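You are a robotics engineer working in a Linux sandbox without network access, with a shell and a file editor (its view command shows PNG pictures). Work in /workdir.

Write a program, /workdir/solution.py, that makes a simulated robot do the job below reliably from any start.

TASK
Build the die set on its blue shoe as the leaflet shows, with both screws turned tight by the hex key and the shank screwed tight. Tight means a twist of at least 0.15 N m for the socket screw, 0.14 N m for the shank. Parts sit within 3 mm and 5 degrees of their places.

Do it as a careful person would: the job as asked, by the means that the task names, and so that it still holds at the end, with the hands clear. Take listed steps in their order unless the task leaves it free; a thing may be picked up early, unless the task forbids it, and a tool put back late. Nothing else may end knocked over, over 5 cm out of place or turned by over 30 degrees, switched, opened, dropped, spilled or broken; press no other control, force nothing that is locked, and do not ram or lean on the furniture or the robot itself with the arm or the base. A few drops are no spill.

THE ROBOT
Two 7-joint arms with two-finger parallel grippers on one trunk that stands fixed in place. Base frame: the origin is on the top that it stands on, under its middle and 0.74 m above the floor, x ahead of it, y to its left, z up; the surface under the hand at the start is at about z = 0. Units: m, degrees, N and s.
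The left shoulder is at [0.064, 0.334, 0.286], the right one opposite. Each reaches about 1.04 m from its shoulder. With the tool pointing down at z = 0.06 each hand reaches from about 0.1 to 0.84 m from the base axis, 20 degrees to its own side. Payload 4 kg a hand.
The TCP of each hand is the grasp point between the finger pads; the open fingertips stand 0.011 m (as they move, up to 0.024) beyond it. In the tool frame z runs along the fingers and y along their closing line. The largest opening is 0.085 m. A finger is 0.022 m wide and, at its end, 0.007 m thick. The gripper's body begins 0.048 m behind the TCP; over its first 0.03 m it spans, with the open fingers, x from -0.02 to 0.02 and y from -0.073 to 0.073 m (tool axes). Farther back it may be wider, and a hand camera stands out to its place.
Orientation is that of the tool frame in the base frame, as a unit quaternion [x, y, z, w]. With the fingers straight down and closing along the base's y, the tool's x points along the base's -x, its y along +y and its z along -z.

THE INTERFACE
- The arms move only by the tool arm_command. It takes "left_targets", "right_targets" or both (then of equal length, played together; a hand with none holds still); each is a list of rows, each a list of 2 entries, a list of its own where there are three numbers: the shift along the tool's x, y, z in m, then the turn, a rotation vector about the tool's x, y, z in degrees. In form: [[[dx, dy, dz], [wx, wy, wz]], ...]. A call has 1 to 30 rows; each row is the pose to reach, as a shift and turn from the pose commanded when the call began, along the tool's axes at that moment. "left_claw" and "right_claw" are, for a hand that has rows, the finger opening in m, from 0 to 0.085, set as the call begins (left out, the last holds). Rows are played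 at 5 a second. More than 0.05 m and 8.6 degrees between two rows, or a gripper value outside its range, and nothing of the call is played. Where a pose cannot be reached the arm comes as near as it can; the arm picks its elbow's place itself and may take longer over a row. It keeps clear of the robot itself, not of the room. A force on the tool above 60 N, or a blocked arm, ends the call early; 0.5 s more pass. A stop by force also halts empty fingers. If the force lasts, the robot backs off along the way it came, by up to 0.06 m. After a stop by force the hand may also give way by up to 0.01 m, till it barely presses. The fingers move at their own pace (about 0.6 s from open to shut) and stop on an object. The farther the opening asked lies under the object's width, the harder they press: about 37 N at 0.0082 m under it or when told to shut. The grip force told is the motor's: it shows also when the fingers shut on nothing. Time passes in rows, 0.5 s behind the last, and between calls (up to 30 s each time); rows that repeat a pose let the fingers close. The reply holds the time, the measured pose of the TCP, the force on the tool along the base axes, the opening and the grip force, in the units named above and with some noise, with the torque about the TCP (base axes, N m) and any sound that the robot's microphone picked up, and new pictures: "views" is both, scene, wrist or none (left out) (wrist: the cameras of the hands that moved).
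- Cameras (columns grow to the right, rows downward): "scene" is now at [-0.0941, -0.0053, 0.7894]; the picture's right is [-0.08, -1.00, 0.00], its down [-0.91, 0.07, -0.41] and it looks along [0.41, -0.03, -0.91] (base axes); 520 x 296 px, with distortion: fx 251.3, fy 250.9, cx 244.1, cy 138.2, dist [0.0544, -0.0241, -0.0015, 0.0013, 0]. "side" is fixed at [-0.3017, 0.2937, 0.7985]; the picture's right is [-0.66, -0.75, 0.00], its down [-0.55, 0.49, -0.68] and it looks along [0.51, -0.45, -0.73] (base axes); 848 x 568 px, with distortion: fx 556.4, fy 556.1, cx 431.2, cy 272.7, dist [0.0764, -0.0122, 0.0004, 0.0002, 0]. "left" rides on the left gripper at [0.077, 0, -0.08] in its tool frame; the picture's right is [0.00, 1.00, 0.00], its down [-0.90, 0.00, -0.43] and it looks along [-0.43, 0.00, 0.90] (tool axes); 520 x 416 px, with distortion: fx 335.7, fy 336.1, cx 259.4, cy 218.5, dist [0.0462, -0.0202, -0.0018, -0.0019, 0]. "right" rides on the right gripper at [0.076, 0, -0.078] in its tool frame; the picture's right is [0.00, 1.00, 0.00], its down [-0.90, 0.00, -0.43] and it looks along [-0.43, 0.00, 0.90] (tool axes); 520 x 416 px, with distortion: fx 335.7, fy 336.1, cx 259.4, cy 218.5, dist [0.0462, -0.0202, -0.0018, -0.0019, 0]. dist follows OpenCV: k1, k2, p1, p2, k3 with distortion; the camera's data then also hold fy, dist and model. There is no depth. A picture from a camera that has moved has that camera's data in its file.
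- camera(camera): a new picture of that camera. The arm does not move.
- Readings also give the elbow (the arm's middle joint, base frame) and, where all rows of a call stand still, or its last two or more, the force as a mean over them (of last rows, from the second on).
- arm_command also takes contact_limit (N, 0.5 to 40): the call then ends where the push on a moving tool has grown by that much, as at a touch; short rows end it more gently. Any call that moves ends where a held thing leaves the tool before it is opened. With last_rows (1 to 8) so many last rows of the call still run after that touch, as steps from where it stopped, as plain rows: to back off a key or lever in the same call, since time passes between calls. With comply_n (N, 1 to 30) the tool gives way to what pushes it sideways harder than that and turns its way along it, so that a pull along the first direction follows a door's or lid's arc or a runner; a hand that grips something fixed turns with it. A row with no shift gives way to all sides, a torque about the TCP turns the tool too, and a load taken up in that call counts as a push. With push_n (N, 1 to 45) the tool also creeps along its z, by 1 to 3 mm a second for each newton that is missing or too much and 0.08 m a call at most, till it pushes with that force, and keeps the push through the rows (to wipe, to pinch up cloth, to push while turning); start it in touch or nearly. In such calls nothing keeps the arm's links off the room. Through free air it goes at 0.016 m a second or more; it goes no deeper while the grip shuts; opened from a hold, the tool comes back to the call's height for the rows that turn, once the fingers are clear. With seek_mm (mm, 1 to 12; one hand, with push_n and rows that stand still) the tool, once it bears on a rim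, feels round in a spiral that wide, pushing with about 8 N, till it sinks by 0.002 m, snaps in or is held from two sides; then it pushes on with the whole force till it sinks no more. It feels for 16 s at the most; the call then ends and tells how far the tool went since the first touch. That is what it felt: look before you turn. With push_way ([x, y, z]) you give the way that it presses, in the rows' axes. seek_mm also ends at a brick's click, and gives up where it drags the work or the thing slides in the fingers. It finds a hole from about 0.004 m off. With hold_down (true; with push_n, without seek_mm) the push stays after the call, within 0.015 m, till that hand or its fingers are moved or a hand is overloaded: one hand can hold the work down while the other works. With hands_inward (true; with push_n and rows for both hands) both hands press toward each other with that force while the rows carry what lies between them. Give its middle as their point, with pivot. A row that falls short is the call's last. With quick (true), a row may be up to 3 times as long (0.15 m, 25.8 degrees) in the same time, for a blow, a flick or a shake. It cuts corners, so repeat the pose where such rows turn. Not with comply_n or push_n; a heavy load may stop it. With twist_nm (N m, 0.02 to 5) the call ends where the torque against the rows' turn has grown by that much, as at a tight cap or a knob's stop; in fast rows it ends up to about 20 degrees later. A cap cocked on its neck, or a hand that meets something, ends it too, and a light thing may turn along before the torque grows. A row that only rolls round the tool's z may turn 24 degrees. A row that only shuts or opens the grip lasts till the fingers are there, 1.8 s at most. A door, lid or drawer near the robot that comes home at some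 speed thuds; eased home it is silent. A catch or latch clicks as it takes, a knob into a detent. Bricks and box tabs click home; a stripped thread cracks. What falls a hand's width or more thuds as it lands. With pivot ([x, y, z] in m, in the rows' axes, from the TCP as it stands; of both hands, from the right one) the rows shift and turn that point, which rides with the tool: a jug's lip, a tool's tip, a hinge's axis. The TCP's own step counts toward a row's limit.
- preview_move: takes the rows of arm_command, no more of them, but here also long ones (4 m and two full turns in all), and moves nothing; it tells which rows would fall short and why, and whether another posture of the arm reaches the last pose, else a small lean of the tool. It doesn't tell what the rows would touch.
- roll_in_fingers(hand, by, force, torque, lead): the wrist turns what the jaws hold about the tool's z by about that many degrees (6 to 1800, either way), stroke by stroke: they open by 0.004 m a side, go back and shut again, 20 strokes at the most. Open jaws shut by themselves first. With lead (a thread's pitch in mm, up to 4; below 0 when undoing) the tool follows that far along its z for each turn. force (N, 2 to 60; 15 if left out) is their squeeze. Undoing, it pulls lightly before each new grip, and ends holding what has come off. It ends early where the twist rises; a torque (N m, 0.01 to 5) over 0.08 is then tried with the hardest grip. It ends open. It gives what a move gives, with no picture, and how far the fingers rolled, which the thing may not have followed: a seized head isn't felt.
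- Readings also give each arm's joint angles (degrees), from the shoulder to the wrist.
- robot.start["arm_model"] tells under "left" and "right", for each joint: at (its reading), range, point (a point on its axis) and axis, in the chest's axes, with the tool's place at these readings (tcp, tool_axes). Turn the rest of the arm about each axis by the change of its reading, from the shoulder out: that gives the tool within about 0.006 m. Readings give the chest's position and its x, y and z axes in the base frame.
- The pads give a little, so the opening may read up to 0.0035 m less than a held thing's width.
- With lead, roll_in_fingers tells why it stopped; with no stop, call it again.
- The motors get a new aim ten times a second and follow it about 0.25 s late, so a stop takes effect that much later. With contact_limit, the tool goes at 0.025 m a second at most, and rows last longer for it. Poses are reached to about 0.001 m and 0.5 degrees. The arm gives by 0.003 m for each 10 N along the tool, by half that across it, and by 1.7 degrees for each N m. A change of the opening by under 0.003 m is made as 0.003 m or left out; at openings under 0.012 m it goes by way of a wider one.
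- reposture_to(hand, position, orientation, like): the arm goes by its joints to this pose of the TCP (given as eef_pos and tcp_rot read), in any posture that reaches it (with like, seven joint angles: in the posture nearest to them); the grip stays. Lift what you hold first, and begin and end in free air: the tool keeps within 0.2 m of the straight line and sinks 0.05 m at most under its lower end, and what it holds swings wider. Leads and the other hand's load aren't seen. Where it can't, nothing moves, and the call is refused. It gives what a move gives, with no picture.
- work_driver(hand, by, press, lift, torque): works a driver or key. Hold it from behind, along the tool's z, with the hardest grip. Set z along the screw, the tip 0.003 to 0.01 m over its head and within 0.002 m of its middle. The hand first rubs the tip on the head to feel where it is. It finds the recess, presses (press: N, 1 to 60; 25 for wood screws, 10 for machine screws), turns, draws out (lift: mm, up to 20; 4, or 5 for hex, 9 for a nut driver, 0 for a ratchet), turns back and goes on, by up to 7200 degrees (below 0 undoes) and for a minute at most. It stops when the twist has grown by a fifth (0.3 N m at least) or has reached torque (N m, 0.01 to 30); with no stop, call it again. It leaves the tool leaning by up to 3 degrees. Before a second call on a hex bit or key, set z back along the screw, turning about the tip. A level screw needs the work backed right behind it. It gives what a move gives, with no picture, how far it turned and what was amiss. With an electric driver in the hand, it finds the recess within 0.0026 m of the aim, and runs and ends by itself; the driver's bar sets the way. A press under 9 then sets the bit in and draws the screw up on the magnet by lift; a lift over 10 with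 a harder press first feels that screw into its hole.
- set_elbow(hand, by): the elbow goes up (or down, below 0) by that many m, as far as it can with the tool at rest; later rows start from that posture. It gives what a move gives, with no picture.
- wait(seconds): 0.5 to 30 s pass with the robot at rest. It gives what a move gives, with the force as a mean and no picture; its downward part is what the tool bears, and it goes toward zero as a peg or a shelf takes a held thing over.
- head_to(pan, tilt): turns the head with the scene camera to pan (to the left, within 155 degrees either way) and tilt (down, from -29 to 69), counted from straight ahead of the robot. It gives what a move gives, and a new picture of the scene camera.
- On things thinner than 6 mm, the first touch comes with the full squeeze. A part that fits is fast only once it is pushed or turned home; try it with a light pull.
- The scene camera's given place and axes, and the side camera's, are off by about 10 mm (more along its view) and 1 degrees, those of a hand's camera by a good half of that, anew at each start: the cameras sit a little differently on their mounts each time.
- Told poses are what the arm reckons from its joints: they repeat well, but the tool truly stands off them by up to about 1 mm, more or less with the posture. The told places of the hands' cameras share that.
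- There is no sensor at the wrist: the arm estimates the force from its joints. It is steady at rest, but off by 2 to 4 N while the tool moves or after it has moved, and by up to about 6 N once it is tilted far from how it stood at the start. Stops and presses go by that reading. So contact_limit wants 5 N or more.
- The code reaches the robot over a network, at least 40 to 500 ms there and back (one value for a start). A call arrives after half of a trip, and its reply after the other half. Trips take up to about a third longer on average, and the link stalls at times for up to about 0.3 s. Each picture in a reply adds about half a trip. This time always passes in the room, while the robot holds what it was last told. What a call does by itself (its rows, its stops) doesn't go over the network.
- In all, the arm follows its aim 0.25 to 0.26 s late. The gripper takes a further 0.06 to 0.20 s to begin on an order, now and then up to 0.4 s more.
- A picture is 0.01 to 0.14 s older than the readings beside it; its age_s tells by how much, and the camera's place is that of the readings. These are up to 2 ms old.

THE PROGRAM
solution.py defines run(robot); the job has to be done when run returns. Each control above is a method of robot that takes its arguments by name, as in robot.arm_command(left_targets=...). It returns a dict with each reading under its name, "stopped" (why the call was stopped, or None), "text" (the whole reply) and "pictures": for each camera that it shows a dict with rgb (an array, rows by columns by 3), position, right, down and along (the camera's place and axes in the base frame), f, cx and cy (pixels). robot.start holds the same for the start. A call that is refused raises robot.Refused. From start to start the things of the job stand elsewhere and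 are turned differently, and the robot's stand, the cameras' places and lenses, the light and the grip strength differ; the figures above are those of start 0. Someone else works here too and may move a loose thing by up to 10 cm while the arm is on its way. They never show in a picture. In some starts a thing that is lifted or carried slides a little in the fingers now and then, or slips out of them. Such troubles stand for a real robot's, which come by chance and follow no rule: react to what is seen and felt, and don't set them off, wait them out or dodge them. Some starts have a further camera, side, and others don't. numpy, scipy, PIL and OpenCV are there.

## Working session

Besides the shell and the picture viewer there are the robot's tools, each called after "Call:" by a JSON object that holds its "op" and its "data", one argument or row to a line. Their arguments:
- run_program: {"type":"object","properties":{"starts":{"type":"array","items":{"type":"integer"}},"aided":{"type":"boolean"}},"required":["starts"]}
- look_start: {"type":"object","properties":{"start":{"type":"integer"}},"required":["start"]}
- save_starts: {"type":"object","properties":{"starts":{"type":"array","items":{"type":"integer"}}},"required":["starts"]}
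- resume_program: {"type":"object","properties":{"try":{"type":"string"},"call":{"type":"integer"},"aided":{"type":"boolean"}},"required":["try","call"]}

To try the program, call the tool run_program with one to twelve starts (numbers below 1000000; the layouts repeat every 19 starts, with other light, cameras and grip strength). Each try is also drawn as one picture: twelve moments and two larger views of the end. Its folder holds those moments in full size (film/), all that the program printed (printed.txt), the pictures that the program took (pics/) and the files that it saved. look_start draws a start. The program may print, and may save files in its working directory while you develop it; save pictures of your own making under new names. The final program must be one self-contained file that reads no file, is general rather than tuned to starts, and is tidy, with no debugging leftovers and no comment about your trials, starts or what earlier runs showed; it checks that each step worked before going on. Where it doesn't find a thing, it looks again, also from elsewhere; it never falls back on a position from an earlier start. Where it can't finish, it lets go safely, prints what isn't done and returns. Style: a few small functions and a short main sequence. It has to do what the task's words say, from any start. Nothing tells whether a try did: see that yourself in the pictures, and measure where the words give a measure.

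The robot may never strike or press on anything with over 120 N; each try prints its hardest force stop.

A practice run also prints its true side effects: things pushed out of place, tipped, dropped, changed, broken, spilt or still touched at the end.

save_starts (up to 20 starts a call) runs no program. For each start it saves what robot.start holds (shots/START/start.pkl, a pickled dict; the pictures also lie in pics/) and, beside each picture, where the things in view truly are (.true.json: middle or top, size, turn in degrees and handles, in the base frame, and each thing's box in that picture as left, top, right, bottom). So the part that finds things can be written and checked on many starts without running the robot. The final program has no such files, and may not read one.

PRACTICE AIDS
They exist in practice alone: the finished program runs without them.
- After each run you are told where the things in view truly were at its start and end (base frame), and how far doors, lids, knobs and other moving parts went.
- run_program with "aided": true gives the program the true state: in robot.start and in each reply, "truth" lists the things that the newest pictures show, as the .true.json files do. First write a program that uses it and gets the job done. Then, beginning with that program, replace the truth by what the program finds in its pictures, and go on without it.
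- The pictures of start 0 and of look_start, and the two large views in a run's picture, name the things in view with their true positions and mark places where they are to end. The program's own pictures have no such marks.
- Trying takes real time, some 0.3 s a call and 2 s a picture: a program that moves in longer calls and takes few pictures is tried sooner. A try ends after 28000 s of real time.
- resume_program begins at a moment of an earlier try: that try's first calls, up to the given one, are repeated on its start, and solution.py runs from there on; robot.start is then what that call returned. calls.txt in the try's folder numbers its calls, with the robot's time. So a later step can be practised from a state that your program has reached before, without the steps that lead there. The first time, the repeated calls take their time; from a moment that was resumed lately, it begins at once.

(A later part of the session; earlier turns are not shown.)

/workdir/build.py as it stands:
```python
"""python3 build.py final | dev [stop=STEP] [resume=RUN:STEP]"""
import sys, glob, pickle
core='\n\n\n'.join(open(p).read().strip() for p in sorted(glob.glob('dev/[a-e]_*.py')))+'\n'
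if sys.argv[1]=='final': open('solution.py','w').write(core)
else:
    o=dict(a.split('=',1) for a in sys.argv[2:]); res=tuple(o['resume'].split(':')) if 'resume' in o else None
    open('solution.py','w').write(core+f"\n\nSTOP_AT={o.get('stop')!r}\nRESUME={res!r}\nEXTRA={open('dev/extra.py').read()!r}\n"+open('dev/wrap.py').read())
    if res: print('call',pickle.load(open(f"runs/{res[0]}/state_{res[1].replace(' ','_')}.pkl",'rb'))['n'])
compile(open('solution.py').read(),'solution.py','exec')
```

```bash
cd /workdir; sed -n 261,520p dev/d_bench.py
```

```text
        way = arm.route(arm.pose, shift(z=LIFT) @ pick, outline(plan.opening), bench.obstacles(arm))
        if way and arm.can_follow(way + [pick], carry):
            return plan
    return None


def close_on(arm, pick, width, kind):
    """Comes down from over a thing and grips it; for a thin one the fingertips go right down to the bench."""
    opening = arm.opening
    arm.move(shift(z=LIFT * 0.8) @ pick)
    if arm.feel(shift(z=-0.0025 * (width < 0.012)) @ pick, 9) and arm.pose[2, 3] > pick[2, 3] + 0.0025:
        raise Trouble(f"the fingers met something on their way to the {kind}")
    arm.fingers(0)
    if not max(width - 0.004, 0.003) < arm.opening < opening - 0.004:
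        raise Trouble(f"the fingers missed the {kind}")


def take(bench, thing, plan):
    arm, grasp, before = plan.arm, plan.grasp, thing.pose
    arm.fingers(plan.opening)
    bench.go(arm, shift(z=LIFT) @ grasp.pick)
    bench.loose.remove(thing)
    if not shows([bench.view(arm.name)], [thing], bench.solids()):
        raise Trouble(f"the {thing.kind} is not where it was")
    if thing.kind == "hex key" and thing.upright:
        bench.stand = shift(*(thing.pose if bench.stand is None else bench.stand)[:3, 3]) @ turn(*rotvec(thing.pose))
    pick = thing.pose @ inv(before) @ grasp.pick
    close_on(arm, pick, grasp.width, thing.kind)
    miss = inv(arm.pose) @ pick
    arm.load, arm.hold = thing, grasp.hold
    arm.grip = shift(*miss[:3, 3] * [1, 0, 1]) @ turn(y=rotvec(miss)[1]) @ grasp.grip
    arm.move(shift(z=LIFT) @ arm.pose, step=0.015)


def let_go(arm, rise=LIFT):
    arm.load = None
    arm.fingers(arm.opening + PLAY)
    arm.move(shift(z=rise) @ arm.pose, step=0.02)


def by_handle(arm):
    """Whether the hand holds the key by its handle, which hides the shaft from that hand's camera."""
    return arm.load.kind == "hex key" and arm.hold > 0.1


def check_grip(arm, views):
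    """Corrects the grip if the views show that the load has slid or swung in the fingers."""
    pads = shift(*apply(arm.load.pose, UP * arm.hold)) @ turn(z=heading(arm.pose[:, 1]) - 90)
    held, slid = copies([arm.load] * 2)
    freedom, doubt = ((1, 0, 1, 1, 1, 0), 0.02) if by_handle(arm) else ((0, 0, 1, 0, 1, 0), 0.06)
    if fit([slid], views, [], pads, freedom, 0.01, 12) > fit([held], views, [], pads, freedom, 0.001, 1) + doubt:
        arm.load.pose = slid.pose
    elif by_handle(arm):
        arm.load.pose = held.pose
    arm.grip = inv(arm.pose) @ arm.load.pose


def bring(bench, arm, goals, rise):
    """Brings the load to that height over the first of the goals that it can be put at; tells which."""
    for goal in goals:
        pose = goal @ inv(arm.grip)
        if (room(arm, pose, rise, arm.opening + PLAY, bench.obstacles(arm)) > 0
                and bench.try_to_go(arm, shift(z=rise) @ pose)):
            return goal
    raise Trouble(f"the {arm.load.kind} cannot be brought to its place")


def easiest(arm, goals):
    return sorted(goals, key=lambda goal: awkwardness(arm, goal @ inv(arm.grip)))


def hover(bench, arm, goal, height):
    """Brings the load to that height over a goal, and tells the view from there."""
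    bench.go(arm, shift(z=height) @ goal @ inv(arm.grip))
    view = bench.view(arm.name)
    if not by_handle(arm):
        check_grip(arm, [view])
    return view


def line_up(bench, arm, seat, height):
    """Brings the load over a seat (a pose in the shoe's frame) and tells where that truly is, by a look at the shoe
    from there or, if the load hides it, from beside."""
    for aside in (0, 0.06, -0.06):
        goal = shift(*arm.pose[:3, 1] * aside) @ bench.die[0].pose @ seat
        view = hover(bench, arm, goal, height + HOVER)
        if shows([view], bench.die, bench.solids(*bench.die) + arm.load.solids):
            goal = bench.die[0].pose @ seat
            if aside:
                bench.go(arm, shift(z=height + HOVER) @ goal @ inv(arm.grip))
            return goal
    raise Trouble("the shoe is not where it was")


def post_idle_arm(bench):
    """Brings the idle arm from its home to where its camera sees the die from the side."""
    idle, middle = bench.idle, apply(bench.die[0].pose, UP * 0.1)
    if idle.is_at(idle.home, 0.01):
        posts = [downward(middle, yaw, pitch) @ shift(z=-back)
                 for yaw, pitch, back in product(range(0, 360, 15), (65, -35), (0.2, 0.25, 0.3))]
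        bench.send_idle(sorted(posts, key=lambda post: 300 * norm(post[:3, 3] - middle) - idle.slack(post)))


def line_up_key(bench, arm, seat):
    """Lines the key up with a seat on the die. On the way the idle arm looks at it from the side, before and after
    a quarter turn, to measure how it sits in the fingers; and so again as long as it is found to have slid."""
    for _ in range(6):
        bench.go(arm, shift(z=HOVER) @ bench.die[0].pose @ seat @ turn(z=-90) @ inv(arm.grip))
        post_idle_arm(bench)
        first, turned, tip = bench.view(bench.idle.name), arm.pose, arm.grip[:3, 3]
        goal = line_up(bench, arm, seat, 0)
        second, die = bench.view(bench.idle.name), copies(bench.die)
        refine(die, [second], bench.solids(*bench.die) + arm.load.solids)
        agree = bench.die[0].pose @ inv(die[0].pose)
        first.carry(arm.pose @ inv(turned) @ agree)
        second.carry(agree)
        check_grip(arm, [first, second])
        if norm(arm.grip[:3, 3] - tip) < 0.0017:
            break
    return goal


def sink(arm, goal, depth, free, firm=False, seek=False):
    """Lowers the load into a guide of that depth till it is free above the goal; backs out if it does not get there."""
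    def left():
        return arm.load.pose[2, 3] - goal[2, 3]

    def tool(height):
        return shift(z=height) @ goal @ inv(arm.grip)

    arm.move(tool(depth + 0.005), step=0.005)
    arm.feel(tool(free or -0.003), 8, 0.004)
    if seek and left() > depth - 0.0015:
        arm.push(12, seek_mm=3)
    if free + 0.0015 < left() < depth - 0.0015:
        arm.feel(shift(z=free - left() - 0.003) @ arm.pose, 30 if firm else 12, 0.003)
    if left() < free + 0.0015:
        return True
    arm.move(shift(z=depth + HOVER - left()) @ arm.pose, step=0.01)
    return False


def scatter(count):
    """A shift that spirals outward with the count, to try beside a place that was missed."""
    return turn(z=137.5 * count) @ shift(0.0006 * np.sqrt(max(count, 0))) @ turn(z=-137.5 * count)


def lower(bench, arm, goal):
    """Lowers the load from just over a goal till it bears, and lets go."""
    thing = arm.load
    arm.feel(shift(z=-0.002) @ goal @ inv(arm.grip), 7, 0.003)
    thing.pose = shift(*thing.pose[:2, 3], goal[2, 3]) @ turn(*rotvec(goal))
    bench.loose.append(thing)
    let_go(arm)


def stow_key(bench, arm):
    for attempt in range(9):
        stand, rise = bench.stand @ scatter(attempt - 1), STAND_DEPTH + HOVER
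        if by_handle(arm):
            over = shift(*apply(bench.die[0].pose, UP * 0.065))
            line_up_key(bench, arm, inv(bench.die[0].pose) @ over @ turn(z=45 - arm.polar(over @ inv(arm.grip))[5]))
            if not bench.try_to_go(arm, shift(z=rise) @ stand @ inv(arm.grip)):
                bench.dismiss_idle()
        goal = bring(bench, arm, [stand @ turn(z=yaw) for yaw in (0, 20, -20, 180, 160, -160)], rise)
        hover(bench, arm, goal, rise)
        if sink(arm, goal, STAND_DEPTH, 0.012):
            return lower(bench, arm, goal)
    raise Trouble("the hex key does not go into its stand")


def set_down(bench, arm, goal):
    hover(bench, arm, goal, LIFT)
    lower(bench, arm, goal)


def open_places(bench, thing, tilt):
    """Poses for a thing with that tilt at a few open places on the bench, the roomiest and nearest first."""
    grid = apply(bench.frame, list(product(np.arange(-0.36, 0.37, 0.02), np.arange(-0.18, 0.15, 0.02), [0.01])))
    free = np.minimum(distance(grid, bench.solids(thing) + [arm.base for arm in bench.arms]), 0.11)
    reach = np.min([norm((grid - arm.shoulder)[:, :2], axis=1) for arm in bench.arms], axis=0)
    worth = np.where((free > 0.05) & (reach > 0.28), free - 0.08 * norm(grid - thing.middle, axis=1), -1)
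    spots = [thing.middle]
    for index in np.argsort(-worth):
        if worth[index] > -1 and len(spots) < 7 and norm(grid[index] - spots, axis=1).min() > 0.06:
            spots.append(grid[index])
    return [[resting(thing.kind, spot, yaw, tilt).pose for yaw in range(0, 360, 30)] for spot in spots[1:]]


def take_for(bench, thing, goals, rise, pitches):
    """Takes a thing so that it can be brought down to one of the goals, if need be by way of an open place."""
    plan = choose(bench, thing, goals, rise, pitches)
    start, tilt = thing.pose, np.degrees(np.arccos(np.clip(thing.pose[2, 2], -1, 1)))
    for poses in [] if plan or thing.kind == "hex key" and thing.upright else open_places(bench, thing, tilt):
        stops = []
        for thing.pose in poses:
            stops += [thing.pose for _ in islice(plans(bench, thing, goals, rise, pitches), 2, 3)]
        thing.pose = start
        detour = stops and choose(bench, thing, stops, LIFT, range(-40, 61, 10), True)
        if detour:
            take(bench, thing, detour)
            set_down(bench, detour.arm, detour.goal)
            plan = choose(bench, thing, goals, rise, pitches)
            break
    if not plan:
        raise Trouble(f"the {thing.kind} cannot be reached")
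    take(bench, thing, plan)
    return plan


def pick_out(bench, kind):
    """The loose thing of that kind that has the most room round it."""
    things = [thing for thing in bench.loose if thing.kind == kind]
    if not things:
        raise Trouble(f"the {kind} was not found")
    return max(things, key=lambda thing: distance(thing.middle, bench.solids(thing)))


def pick_up_key(bench):
    """Puts the key back in its stand if it lies on the bench."""
    key = pick_out(bench, "hex key")
    if key.lying:
        plan = take_for(bench, key, [bench.stand, bench.stand @ turn(z=180)], LIFT, LEANING)
        bench.stand = plan.goal
        stow_key(bench, plan.arm)


def fetch(bench, kind, goals, rise):
    """Takes a thing of that kind for one of the goals, and tells the plan. What stands on its head is laid down first.
    Of what lies on its side, thin pins go in from a leaning hand; the rest is stood up first."""
    thing = pick_out(bench, kind)
    if not thing.upright and not thing.lying:
        plan = take_for(bench, thing, sum(open_places(bench, thing, 86), []), LIFT, LEANING)
        set_down(bench, plan.arm, plan.goal)
    if thing.lying and kind in ("screw", "punch"):
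        return take_for(bench, thing, goals, rise, LEANING)
    if thing.lying:
        plan = take_for(bench, thing, sum(open_places(bench, thing, 0), []), LIFT, LEANING)
        set_down(bench, plan.arm, plan.goal)
    return take_for(bench, thing, goals, rise, (0,) if kind in ("hex key", "shank") else (0, 15, -15, 30, -30, 40))
```

```bash
cd /workdir; cat dev/e_build.py; cat dev/wrap.py; python3 build.py dev
```

```text
# ---------------------------------------------------------------- building the die

STROKE, PRESS, SCREW_TWIST, SHANK_TWIST = 248, 7, 0.33, 0.3
SEATED_SCREW = 0.01


def sits(bench, arm, thing):
    """Whether a part is seen in its place, from where the hand is or else from above."""
    yaw = heading(thing.middle - arm.shoulder)
    for pose in [arm.pose] + [downward(thing.middle + UP * 0.12, yaw + spin) for spin in (0, 90, -90)]:
        seen = Thing(thing.kind, thing.pose)
        if (bench.try_to_go(arm, pose) and shows([bench.view(arm.name)], [seen], bench.solids(thing))
                and norm(seen.middle - thing.middle) < 0.003):
            return True
    return False


def fit_part(bench, kind, place, entry, free=0.0):
    """Puts a part's foot at a place on the shoe. It meets its guide at the height entry, and is let go
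    from free above its place (mm)."""
    depth, free = (entry - place[2]) * MM, free * MM
    above = shift(z=free) @ bench.die[0].pose @ shift(*np.array(place) * MM)
    goals = [above @ turn(z=yaw) for yaw in range(0, 360, KINDS[kind].symmetry or 20)]
    plan = fetch(bench, kind, goals, depth - free + HOVER)
    arm = plan.arm
    goal = bring(bench, arm, [plan.goal] + easiest(arm, goals), depth - free + HOVER)
    seat, firm = inv(bench.die[0].pose) @ shift(z=-free) @ goal, arm.pose[2, 2] < -0.8
    if not any(sink(arm, line_up(bench, arm, seat, depth), depth, free, firm, attempt) for attempt in range(4)):
        raise Trouble(f"the {kind} does not go in")
    let_go(arm, max(depth, LIFT))
    bench.die.append(Thing(kind, bench.die[0].pose @ seat))
    if kind != "bush" and not sits(bench, arm, bench.die[-1]):
        bench.die.pop()
        raise Trouble(f"the {kind} is not in its place")


def reach_over(bench, place, opening):
    """Brings a hand, pointing down, to just over a place on the die; tells the arm and its pose at that place."""
    for arm in sorted(bench.arms, key=lambda arm: arm is not bench.working):
        bench.use(arm)
        arm.fingers(opening)
        poses = [downward(apply(bench.die[0].pose, place), yaw) for yaw in range(0, 360, 30)]
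        for pose in sorted(poses, key=lambda pose: awkwardness(arm, pose)):
            before = bench.die[0].pose
            if (room(arm, shift(z=0.004) @ pose, LIFT, opening, bench.obstacles(arm)) > 0.002
                    and bench.try_to_go(arm, shift(z=LIFT) @ pose)):
                if not shows([bench.view(arm.name)], bench.die, bench.solids(*bench.die)):
                    raise Trouble("the shoe is not where it was")
                return arm, bench.die[0].pose @ inv(before) @ pose
    raise Trouble("the die cannot be reached")


def press_bush(bench):
    """Presses the bush flush with the die block, with the shut fingertips."""
    arm, flush = reach_over(bench, UP * (0.036 + fingertip(0)), 0)
    arm.move(shift(z=0.022) @ flush)
    arm.feel(shift(z=-0.002) @ flush, 10, 0.003)
    arm.push(45)
    arm.push(5, 4)
    if arm.pose[2, 3] > flush[2, 3] + 0.0015:
        raise Trouble("the bush does not go home")
    arm.move(shift(z=LIFT) @ arm.pose)


def slant(arm):
    """By how many degrees the load's axis is off the fingers'."""
    return np.degrees(np.arccos(min(-arm.grip[2, 2], 1)))


def aim_key(bench, head):
    """Brings the key over a screw's head (a pose in the shoe's frame), wound back for a stroke, and tells where the
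    head is. A key that has tilted far in the fingers is taken anew from its stand."""
    for _ in range(6):
        pose = bench.die[0].pose @ head
        if not bench.working.load:
            pick_up_key(bench)
            fetch(bench, "hex key", [pose @ turn(z=yaw) for yaw in range(0, 360, 20)], HOVER + 0.005)
        arm = bench.working
        goal = line_up_key(bench, arm, head @ turn(z=STROKE / 2 - arm.polar(pose @ inv(arm.grip))[5]))
        if slant(arm) < 15:
            return goal
        stow_key(bench, arm)
    raise Trouble("the hex key does not stay straight in the fingers")


def straighten_key(arm):
    """Swings the hand, with an eased grip, about the key's handle till it is in line with the key, which the screw
    holds by its tip."""
    handle = apply(arm.grip, UP * arm.hold)
    grip = shift(*handle) @ swing(arm.grip[:3, 2], -UP) @ shift(*-handle) @ arm.grip
    arm.fingers(arm.opening - 0.001)
    arm.move(arm.load.pose @ inv(grip), step=0.0002)
    arm.grip = grip
    arm.fingers(0)


def drive(bench, screw):
    """Turns a screw with the key, stroke by stroke under a light press, till it has twice stopped by its twist.
    A stroke is a little over four sixths of a turn, so that the key drops into the socket again early in the next."""
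    head, stops = inv(bench.die[0].pose) @ shift(*screw.pose[:3, 3] + UP * screw.height), 0
    for stroke in range(28):
        goal, arm = aim_key(bench, head @ scatter(stroke - 16)), bench.working
        arm.move(shift(z=0.004) @ goal @ inv(arm.grip), step=0.005)
        arm.push(PRESS, 8)
        tip = shift(z=arm.load.pose[2, 3] - goal[2, 3]) @ goal
        rows = arm.rows([tip @ turn(z=-angle) @ inv(arm.grip) for angle in np.linspace(0, STROKE, 31)[1:]])
        stopped = arm.command(rows, push_n=PRESS, twist_nm=SCREW_TWIST)
        deep = -0.0065 < arm.load.pose[2, 3] - SEATED_SCREW - screw.height < -0.002
        stops += "torque" in stopped and deep and slant(arm) < 6
        if slant(arm) > 2.5:
            straighten_key(arm)
        arm.move(shift(z=goal[2, 3] + HOVER - arm.load.pose[2, 3]) @ arm.pose, step=0.01)
        if stops == 2:
            screw.pose = shift(z=SEATED_SCREW - screw.pose[2, 3]) @ screw.pose
            return
    raise Trouble("a screw does not come tight")


def tighten_screws(bench):
    for screw in [thing for thing in bench.die if thing.kind == "screw"]:
        if screw.pose[2, 3] > SEATED_SCREW + 0.001:
            drive(bench, screw)
    if bench.working.load:
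        stow_key(bench, bench.working)
    bench.dismiss_idle()
    pick_up_key(bench)


def screw_on_shank(bench):
    arm, pick = reach_over(bench, UP * (0.117 + fingertip(0.02)), 0.02 + PLAY)
    close_on(arm, pick, 0.02, "shank")
    arm.push(4, 4)
    replies = (arm.read(arm.robot.roll_in_fingers(hand=arm.name, by=1440, force=20, torque=SHANK_TWIST, lead=2))
               for _ in range(4))
    if not any("rose to the torque" in reply["text"] for reply in replies):
        raise Trouble("the shank does not come tight")
    arm.move(shift(z=LIFT) @ arm.pose, step=0.02)
    bench.die[-1].pose = shift(z=0.083 - bench.die[-1].pose[2, 3]) @ bench.die[-1].pose
    if not sits(bench, arm, bench.die[-1]):
        raise Trouble("the shank is not in its place")


STEPS = {
    "die block": (fit_part, "die block", (0, 0, 20), 42),
    "bush": (fit_part, "bush", (0, 0, 20), 36, 13.5),
    "pressing the bush": (press_bush,),
    "stripper plate": (fit_part, "stripper plate", (0, 0, 36), 42),
    "first screw": (fit_part, "screw", (*TAPPED[0], 17), 48, 11),
    "second screw": (fit_part, "screw", (*TAPPED[1], 17), 48, 11),
    "tightening the screws": (tighten_screws,),
    "thin pillar": (fit_part, "thin pillar", (-56, 0, 3), 20),
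    "thick pillar": (fit_part, "thick pillar", (56, 0, 3), 20),
    "first spring": (fit_part, "spring", (-56, 0, 20), 103),
    "second spring": (fit_part, "spring", (56, 0, 20), 103),
    "top plate": (fit_part, "top plate", (0, 0, 70), 103),
    "punch": (fit_part, "punch", (0, 0, 44), 90.5, 6),
    "shank": (fit_part, "shank", (0, 0, 88), 96.5),
    "screwing the shank tight": (screw_on_shank,),
}


def free_hand(bench):
    """Backs the working hand out upward, and sets down what it still holds."""
    arm = bench.working
    if arm.load:
        arm.fingers(0)
    if not arm.load or arm.opening < 0.003:
        return let_go(arm, max(0.15 - arm.pose[2, 3], 0.01))
    arm.move(shift(z=max(0.115 - arm.load.pose[2, 3], 0.005)) @ arm.pose, step=0.015)
    if arm.load.kind == "hex key":
        return stow_key(bench, arm)
    goals = [goal for tilt in arm.load.shape.rests for poses in open_places(bench, arm.load, tilt)
             for goal in easiest(arm, poses)]
    set_down(bench, arm, bring(bench, arm, goals, LIFT))


def carry_out(bench, name):
    """Does a step; after a mishap frees the hand, looks the bench over and tries again."""
    action, *details = STEPS[name]
    for attempt in range(7):
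        try:
            if attempt:
                free_hand(bench)
                survey(bench)
            return action(bench, *details)
        except (Trouble, bench.robot.Refused) as trouble:
            reason = trouble
    raise Trouble(reason)


def withdraw(bench):
    try:
        free_hand(bench)
        bench.dismiss_idle()
        bench.go(bench.working, bench.working.home)
    except (Trouble, bench.robot.Refused) as trouble:
        print(f"The hand could not be withdrawn: {trouble}.")


def run(robot):
    bench, left = Bench(robot), list(STEPS)
    try:
        find_bearings(bench)
        spread_arms(bench)
        find_leaflet(bench)
        survey(bench)
        while left:
            carry_out(bench, left[0])
            left.pop(0)
    except (Trouble, robot.Refused) as trouble:
        print(f"Stopped because {trouble}. Not done: {', '.join(left)}.")
    withdraw(bench)
# ================================================================ development wrapper (not part of the final file)
import pickle as _pk, time as _time, traceback as _tb, re as _re
np.set_printoptions(precision=1, suppress=True, linewidth=200)
_NAMES = {'die shoe': 'shoe', 'die bush': 'bush', 'die spring': 'spring', 'socket screw': 'screw'}
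_S = dict(n=0, t=0.0, truth=[], bench=None, recs=[], quiet=False)
def P(*a): print(f"[{_S['n']} {_S['t']:.0f}s]", *a, file=open('log.txt', 'a'))
def _special(text):
    return ' | '.join(l for l in text.split('\n') if l.strip() and not _re.match(r'^(time_s|left_|right_|left joints|right joints|chest |head pan|truth|\s|New picture|Picture)', l))[:420]
class _Robot:
    def __init__(s, robot): s.r = robot; s.start = robot.start; s.Refused = robot.Refused
    def __getattr__(s, name):
        f = getattr(s.r, name)
        def call(**k):
            try: r = f(**k)
            except Exception as e:
                _S['n'] += 1; P('REFUSED', name, str(e)[:300]); raise
            _S['n'] += 1; _S['t'] = r.get('time_s', _S['t'])
            if r.get('pictures') and 'truth' in r: _S['truth'] = r['truth']
            opts = {a: b for a, b in k.items() if 'targets' not in a and a != 'push_way'}
            hand = k.get('hand') or ('left' if 'left_targets' in k else 'right')
            if name == 'preview_move':
                if 'fall short' in r['text']: P('preview:', r['text'][:200].replace('\n', ' '))
            elif name not in ('camera', 'set_elbow', 'head_to') and (r.get('stopped') or set(opts) - {hand + '_claw'} or opts.get(hand + '_claw') == 0 or 'sound' in r['text'].lower()):
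                b = _S['bench']; a = b.arms[hand == 'right']; ld = ''
                if a.load:
                    p = shift(*r[hand + '_eef_pos']); p[:3, :3] = Rotation.from_quat(r[hand + '_tcp_rot']).as_matrix()
                    q = inv(b.die[0].pose) @ p @ a.grip; ld = f"load {q[:3, 3] * 1000} tilt {np.degrees(np.arccos(min(q[2, 2], 1))):.1f}"
                P(' ', name[:8], hand[0], ' '.join(f'{x[:7]}={y}' for x, y in opts.items() if x != 'hand'), f"z={r[hand + '_eef_pos'][2] * 1000:.1f} F={np.array(r[hand + '_force'])}{f" T={r[hand + '_torque'][2]:.2f}" if 'twist_nm' in k else ''} w={r[hand + '_grip_width'] * 1000:.1f}", ld, _special(r['text']))
            return r
        return call
def _err(thing):
    c = [t for t in _S['truth'] if _NAMES.get(t['name'], t['name']) == thing.kind]
    if not c: return ''
    t = min(c, key=lambda t: norm(thing.middle - t['centre']))
    return f"err {(thing.middle - t['centre']) * 1000} tilt {t['tilt']}" + (f" yaw {(heading(thing.pose[:, 0]) - t['yaw'] + 90) % 180 - 90:.1f}" if thing.shape.symmetry else '')
def _state(b): return dict(die=[(t.kind, t.pose) for t in b.die], loose=[(t.kind, t.pose) for t in b.loose], fixed=[tuple(s) for s in b.fixed], racks={k: [tuple(s) for s in v] for k, v in b.racks.items()}, frame=b.frame, stand=b.stand, working=b.arms.index(b.working),
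                           arms=[dict(home=a.home, mount=a.mount, grip=a.grip, hold=a.hold, pose=a.pose, elbow=a.elbow, opening=a.opening, load=(a.load.kind, a.load.pose) if a.load else None) for a in b.arms], n=_S['n'], truth=_S['truth'])
def _restore(b, st):
    b.die = [Thing(*t) for t in st['die']]; b.loose = [Thing(k, p @ turn(z=90 * (abs(p[2, 0]) > 0.5))) for k, p in st['loose']]; b.fixed = [Solid(*s) for s in st['fixed']]
    b.racks = {k: [Solid(*s) for s in v] for k, v in st['racks'].items()}; b.frame = st['frame']; b.stand = st.get('stand') if 'hold' in st['arms'][0] else None; b.working = b.arms[st['working']]
    for a, d in zip(b.arms, st['arms']):
        a.home, a.mount, a.grip, a.pose, a.elbow, a.opening = d['home'], d['mount'], d['grip'], d['pose'], d['elbow'], d['opening']
        a.hold = d.get('hold')
        a.load = None if d['load'] is None else b.loose.pop(d['load']) if isinstance(d['load'], int) else Thing(*d['load'])
def _patch(name, after=None, before=None):
    f = globals()[name]
    def g(*a, **k):
        if before: before(*a, **k)
        t0 = _time.process_time(); r = f(*a, **k); _S['cpu'] = _time.process_time() - t0
        if after: after(r, *a, **k)
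        return r
    globals()[name] = g
_init = Bench.__init__
def _binit(s, robot): _init(s, robot); _S['bench'] = s
Bench.__init__ = _binit
_view = Bench.view
def _bview(s, camera, picture=None):
    v = _view(s, camera, picture)
    _pk.dump((_S['n'], camera, _tb.extract_stack()[-2].name, _state(s)), open('views.pkl', 'ab')); return v
Bench.view = _bview
def _tinit(s, text): Exception.__init__(s, text); P('TROUBLE', text)
Trouble.__init__ = _tinit
def _before_step(b, name):
    _pk.dump(_state(b), open(f"state_{name.replace(' ', '_')}.pkl", 'wb')); P('==', name)
    if name == STOP_AT: raise SystemExit
_patch('carry_out', before=_before_step)
_patch('take_stock', lambda r, b, v: P('stock: missing', r, len(v), 'views', f"{_S['cpu']:.0f}s", '; '.join(f"{t.kind} {t.middle[:2] * 1000}" + ('' if t.upright else ' L') for t in b.die[:1] + b.loose)))
_patch('choose', lambda p, b, t, *a: P(' choose', t.kind, f"{_S['cpu']:.1f}s", p and f"{p.arm.name} w {p.grasp.width * 1000:.0f} bother {p.grasp.bother} pitch {np.degrees(np.arcsin(p.grasp.pick[2, 0])):.0f} spin {p.arm.polar(p.grasp.pick)[5]:.0f} -> pitch {np.degrees(np.arcsin((p.goal @ inv(p.grasp.grip))[2, 0])):.0f} spin {p.arm.polar(p.goal @ inv(p.grasp.grip))[5]:.0f}"))
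exec(EXTRA)
_run = run
def run(robot):
    try:
        if RESUME:
            st = _pk.load(open(f"/workdir/runs/{RESUME[0]}/state_{RESUME[1].replace(' ', '_')}.pkl", 'rb')); _S['n'] = st['n']
            first = _pk.load(open(f"/workdir/runs/{RESUME[0]}/start.pkl", 'rb')); _pk.dump(first, open('start.pkl', 'wb'))
            r = _Robot(robot); r.start = first; b = Bench(r); _restore(b, st)
            names = list(STEPS)
            for name in names[names.index(RESUME[1]):]: carry_out(b, name)
            withdraw(b)
        else:
            _pk.dump(dict(robot.start), open('start.pkl', 'wb'))
            _run(_Robot(robot))
        P('END')
    except SystemExit:
        P('EXIT')
    except Exception:
        P(_tb.format_exc()); print('CRASH', _tb.format_exc()[-300:])
```

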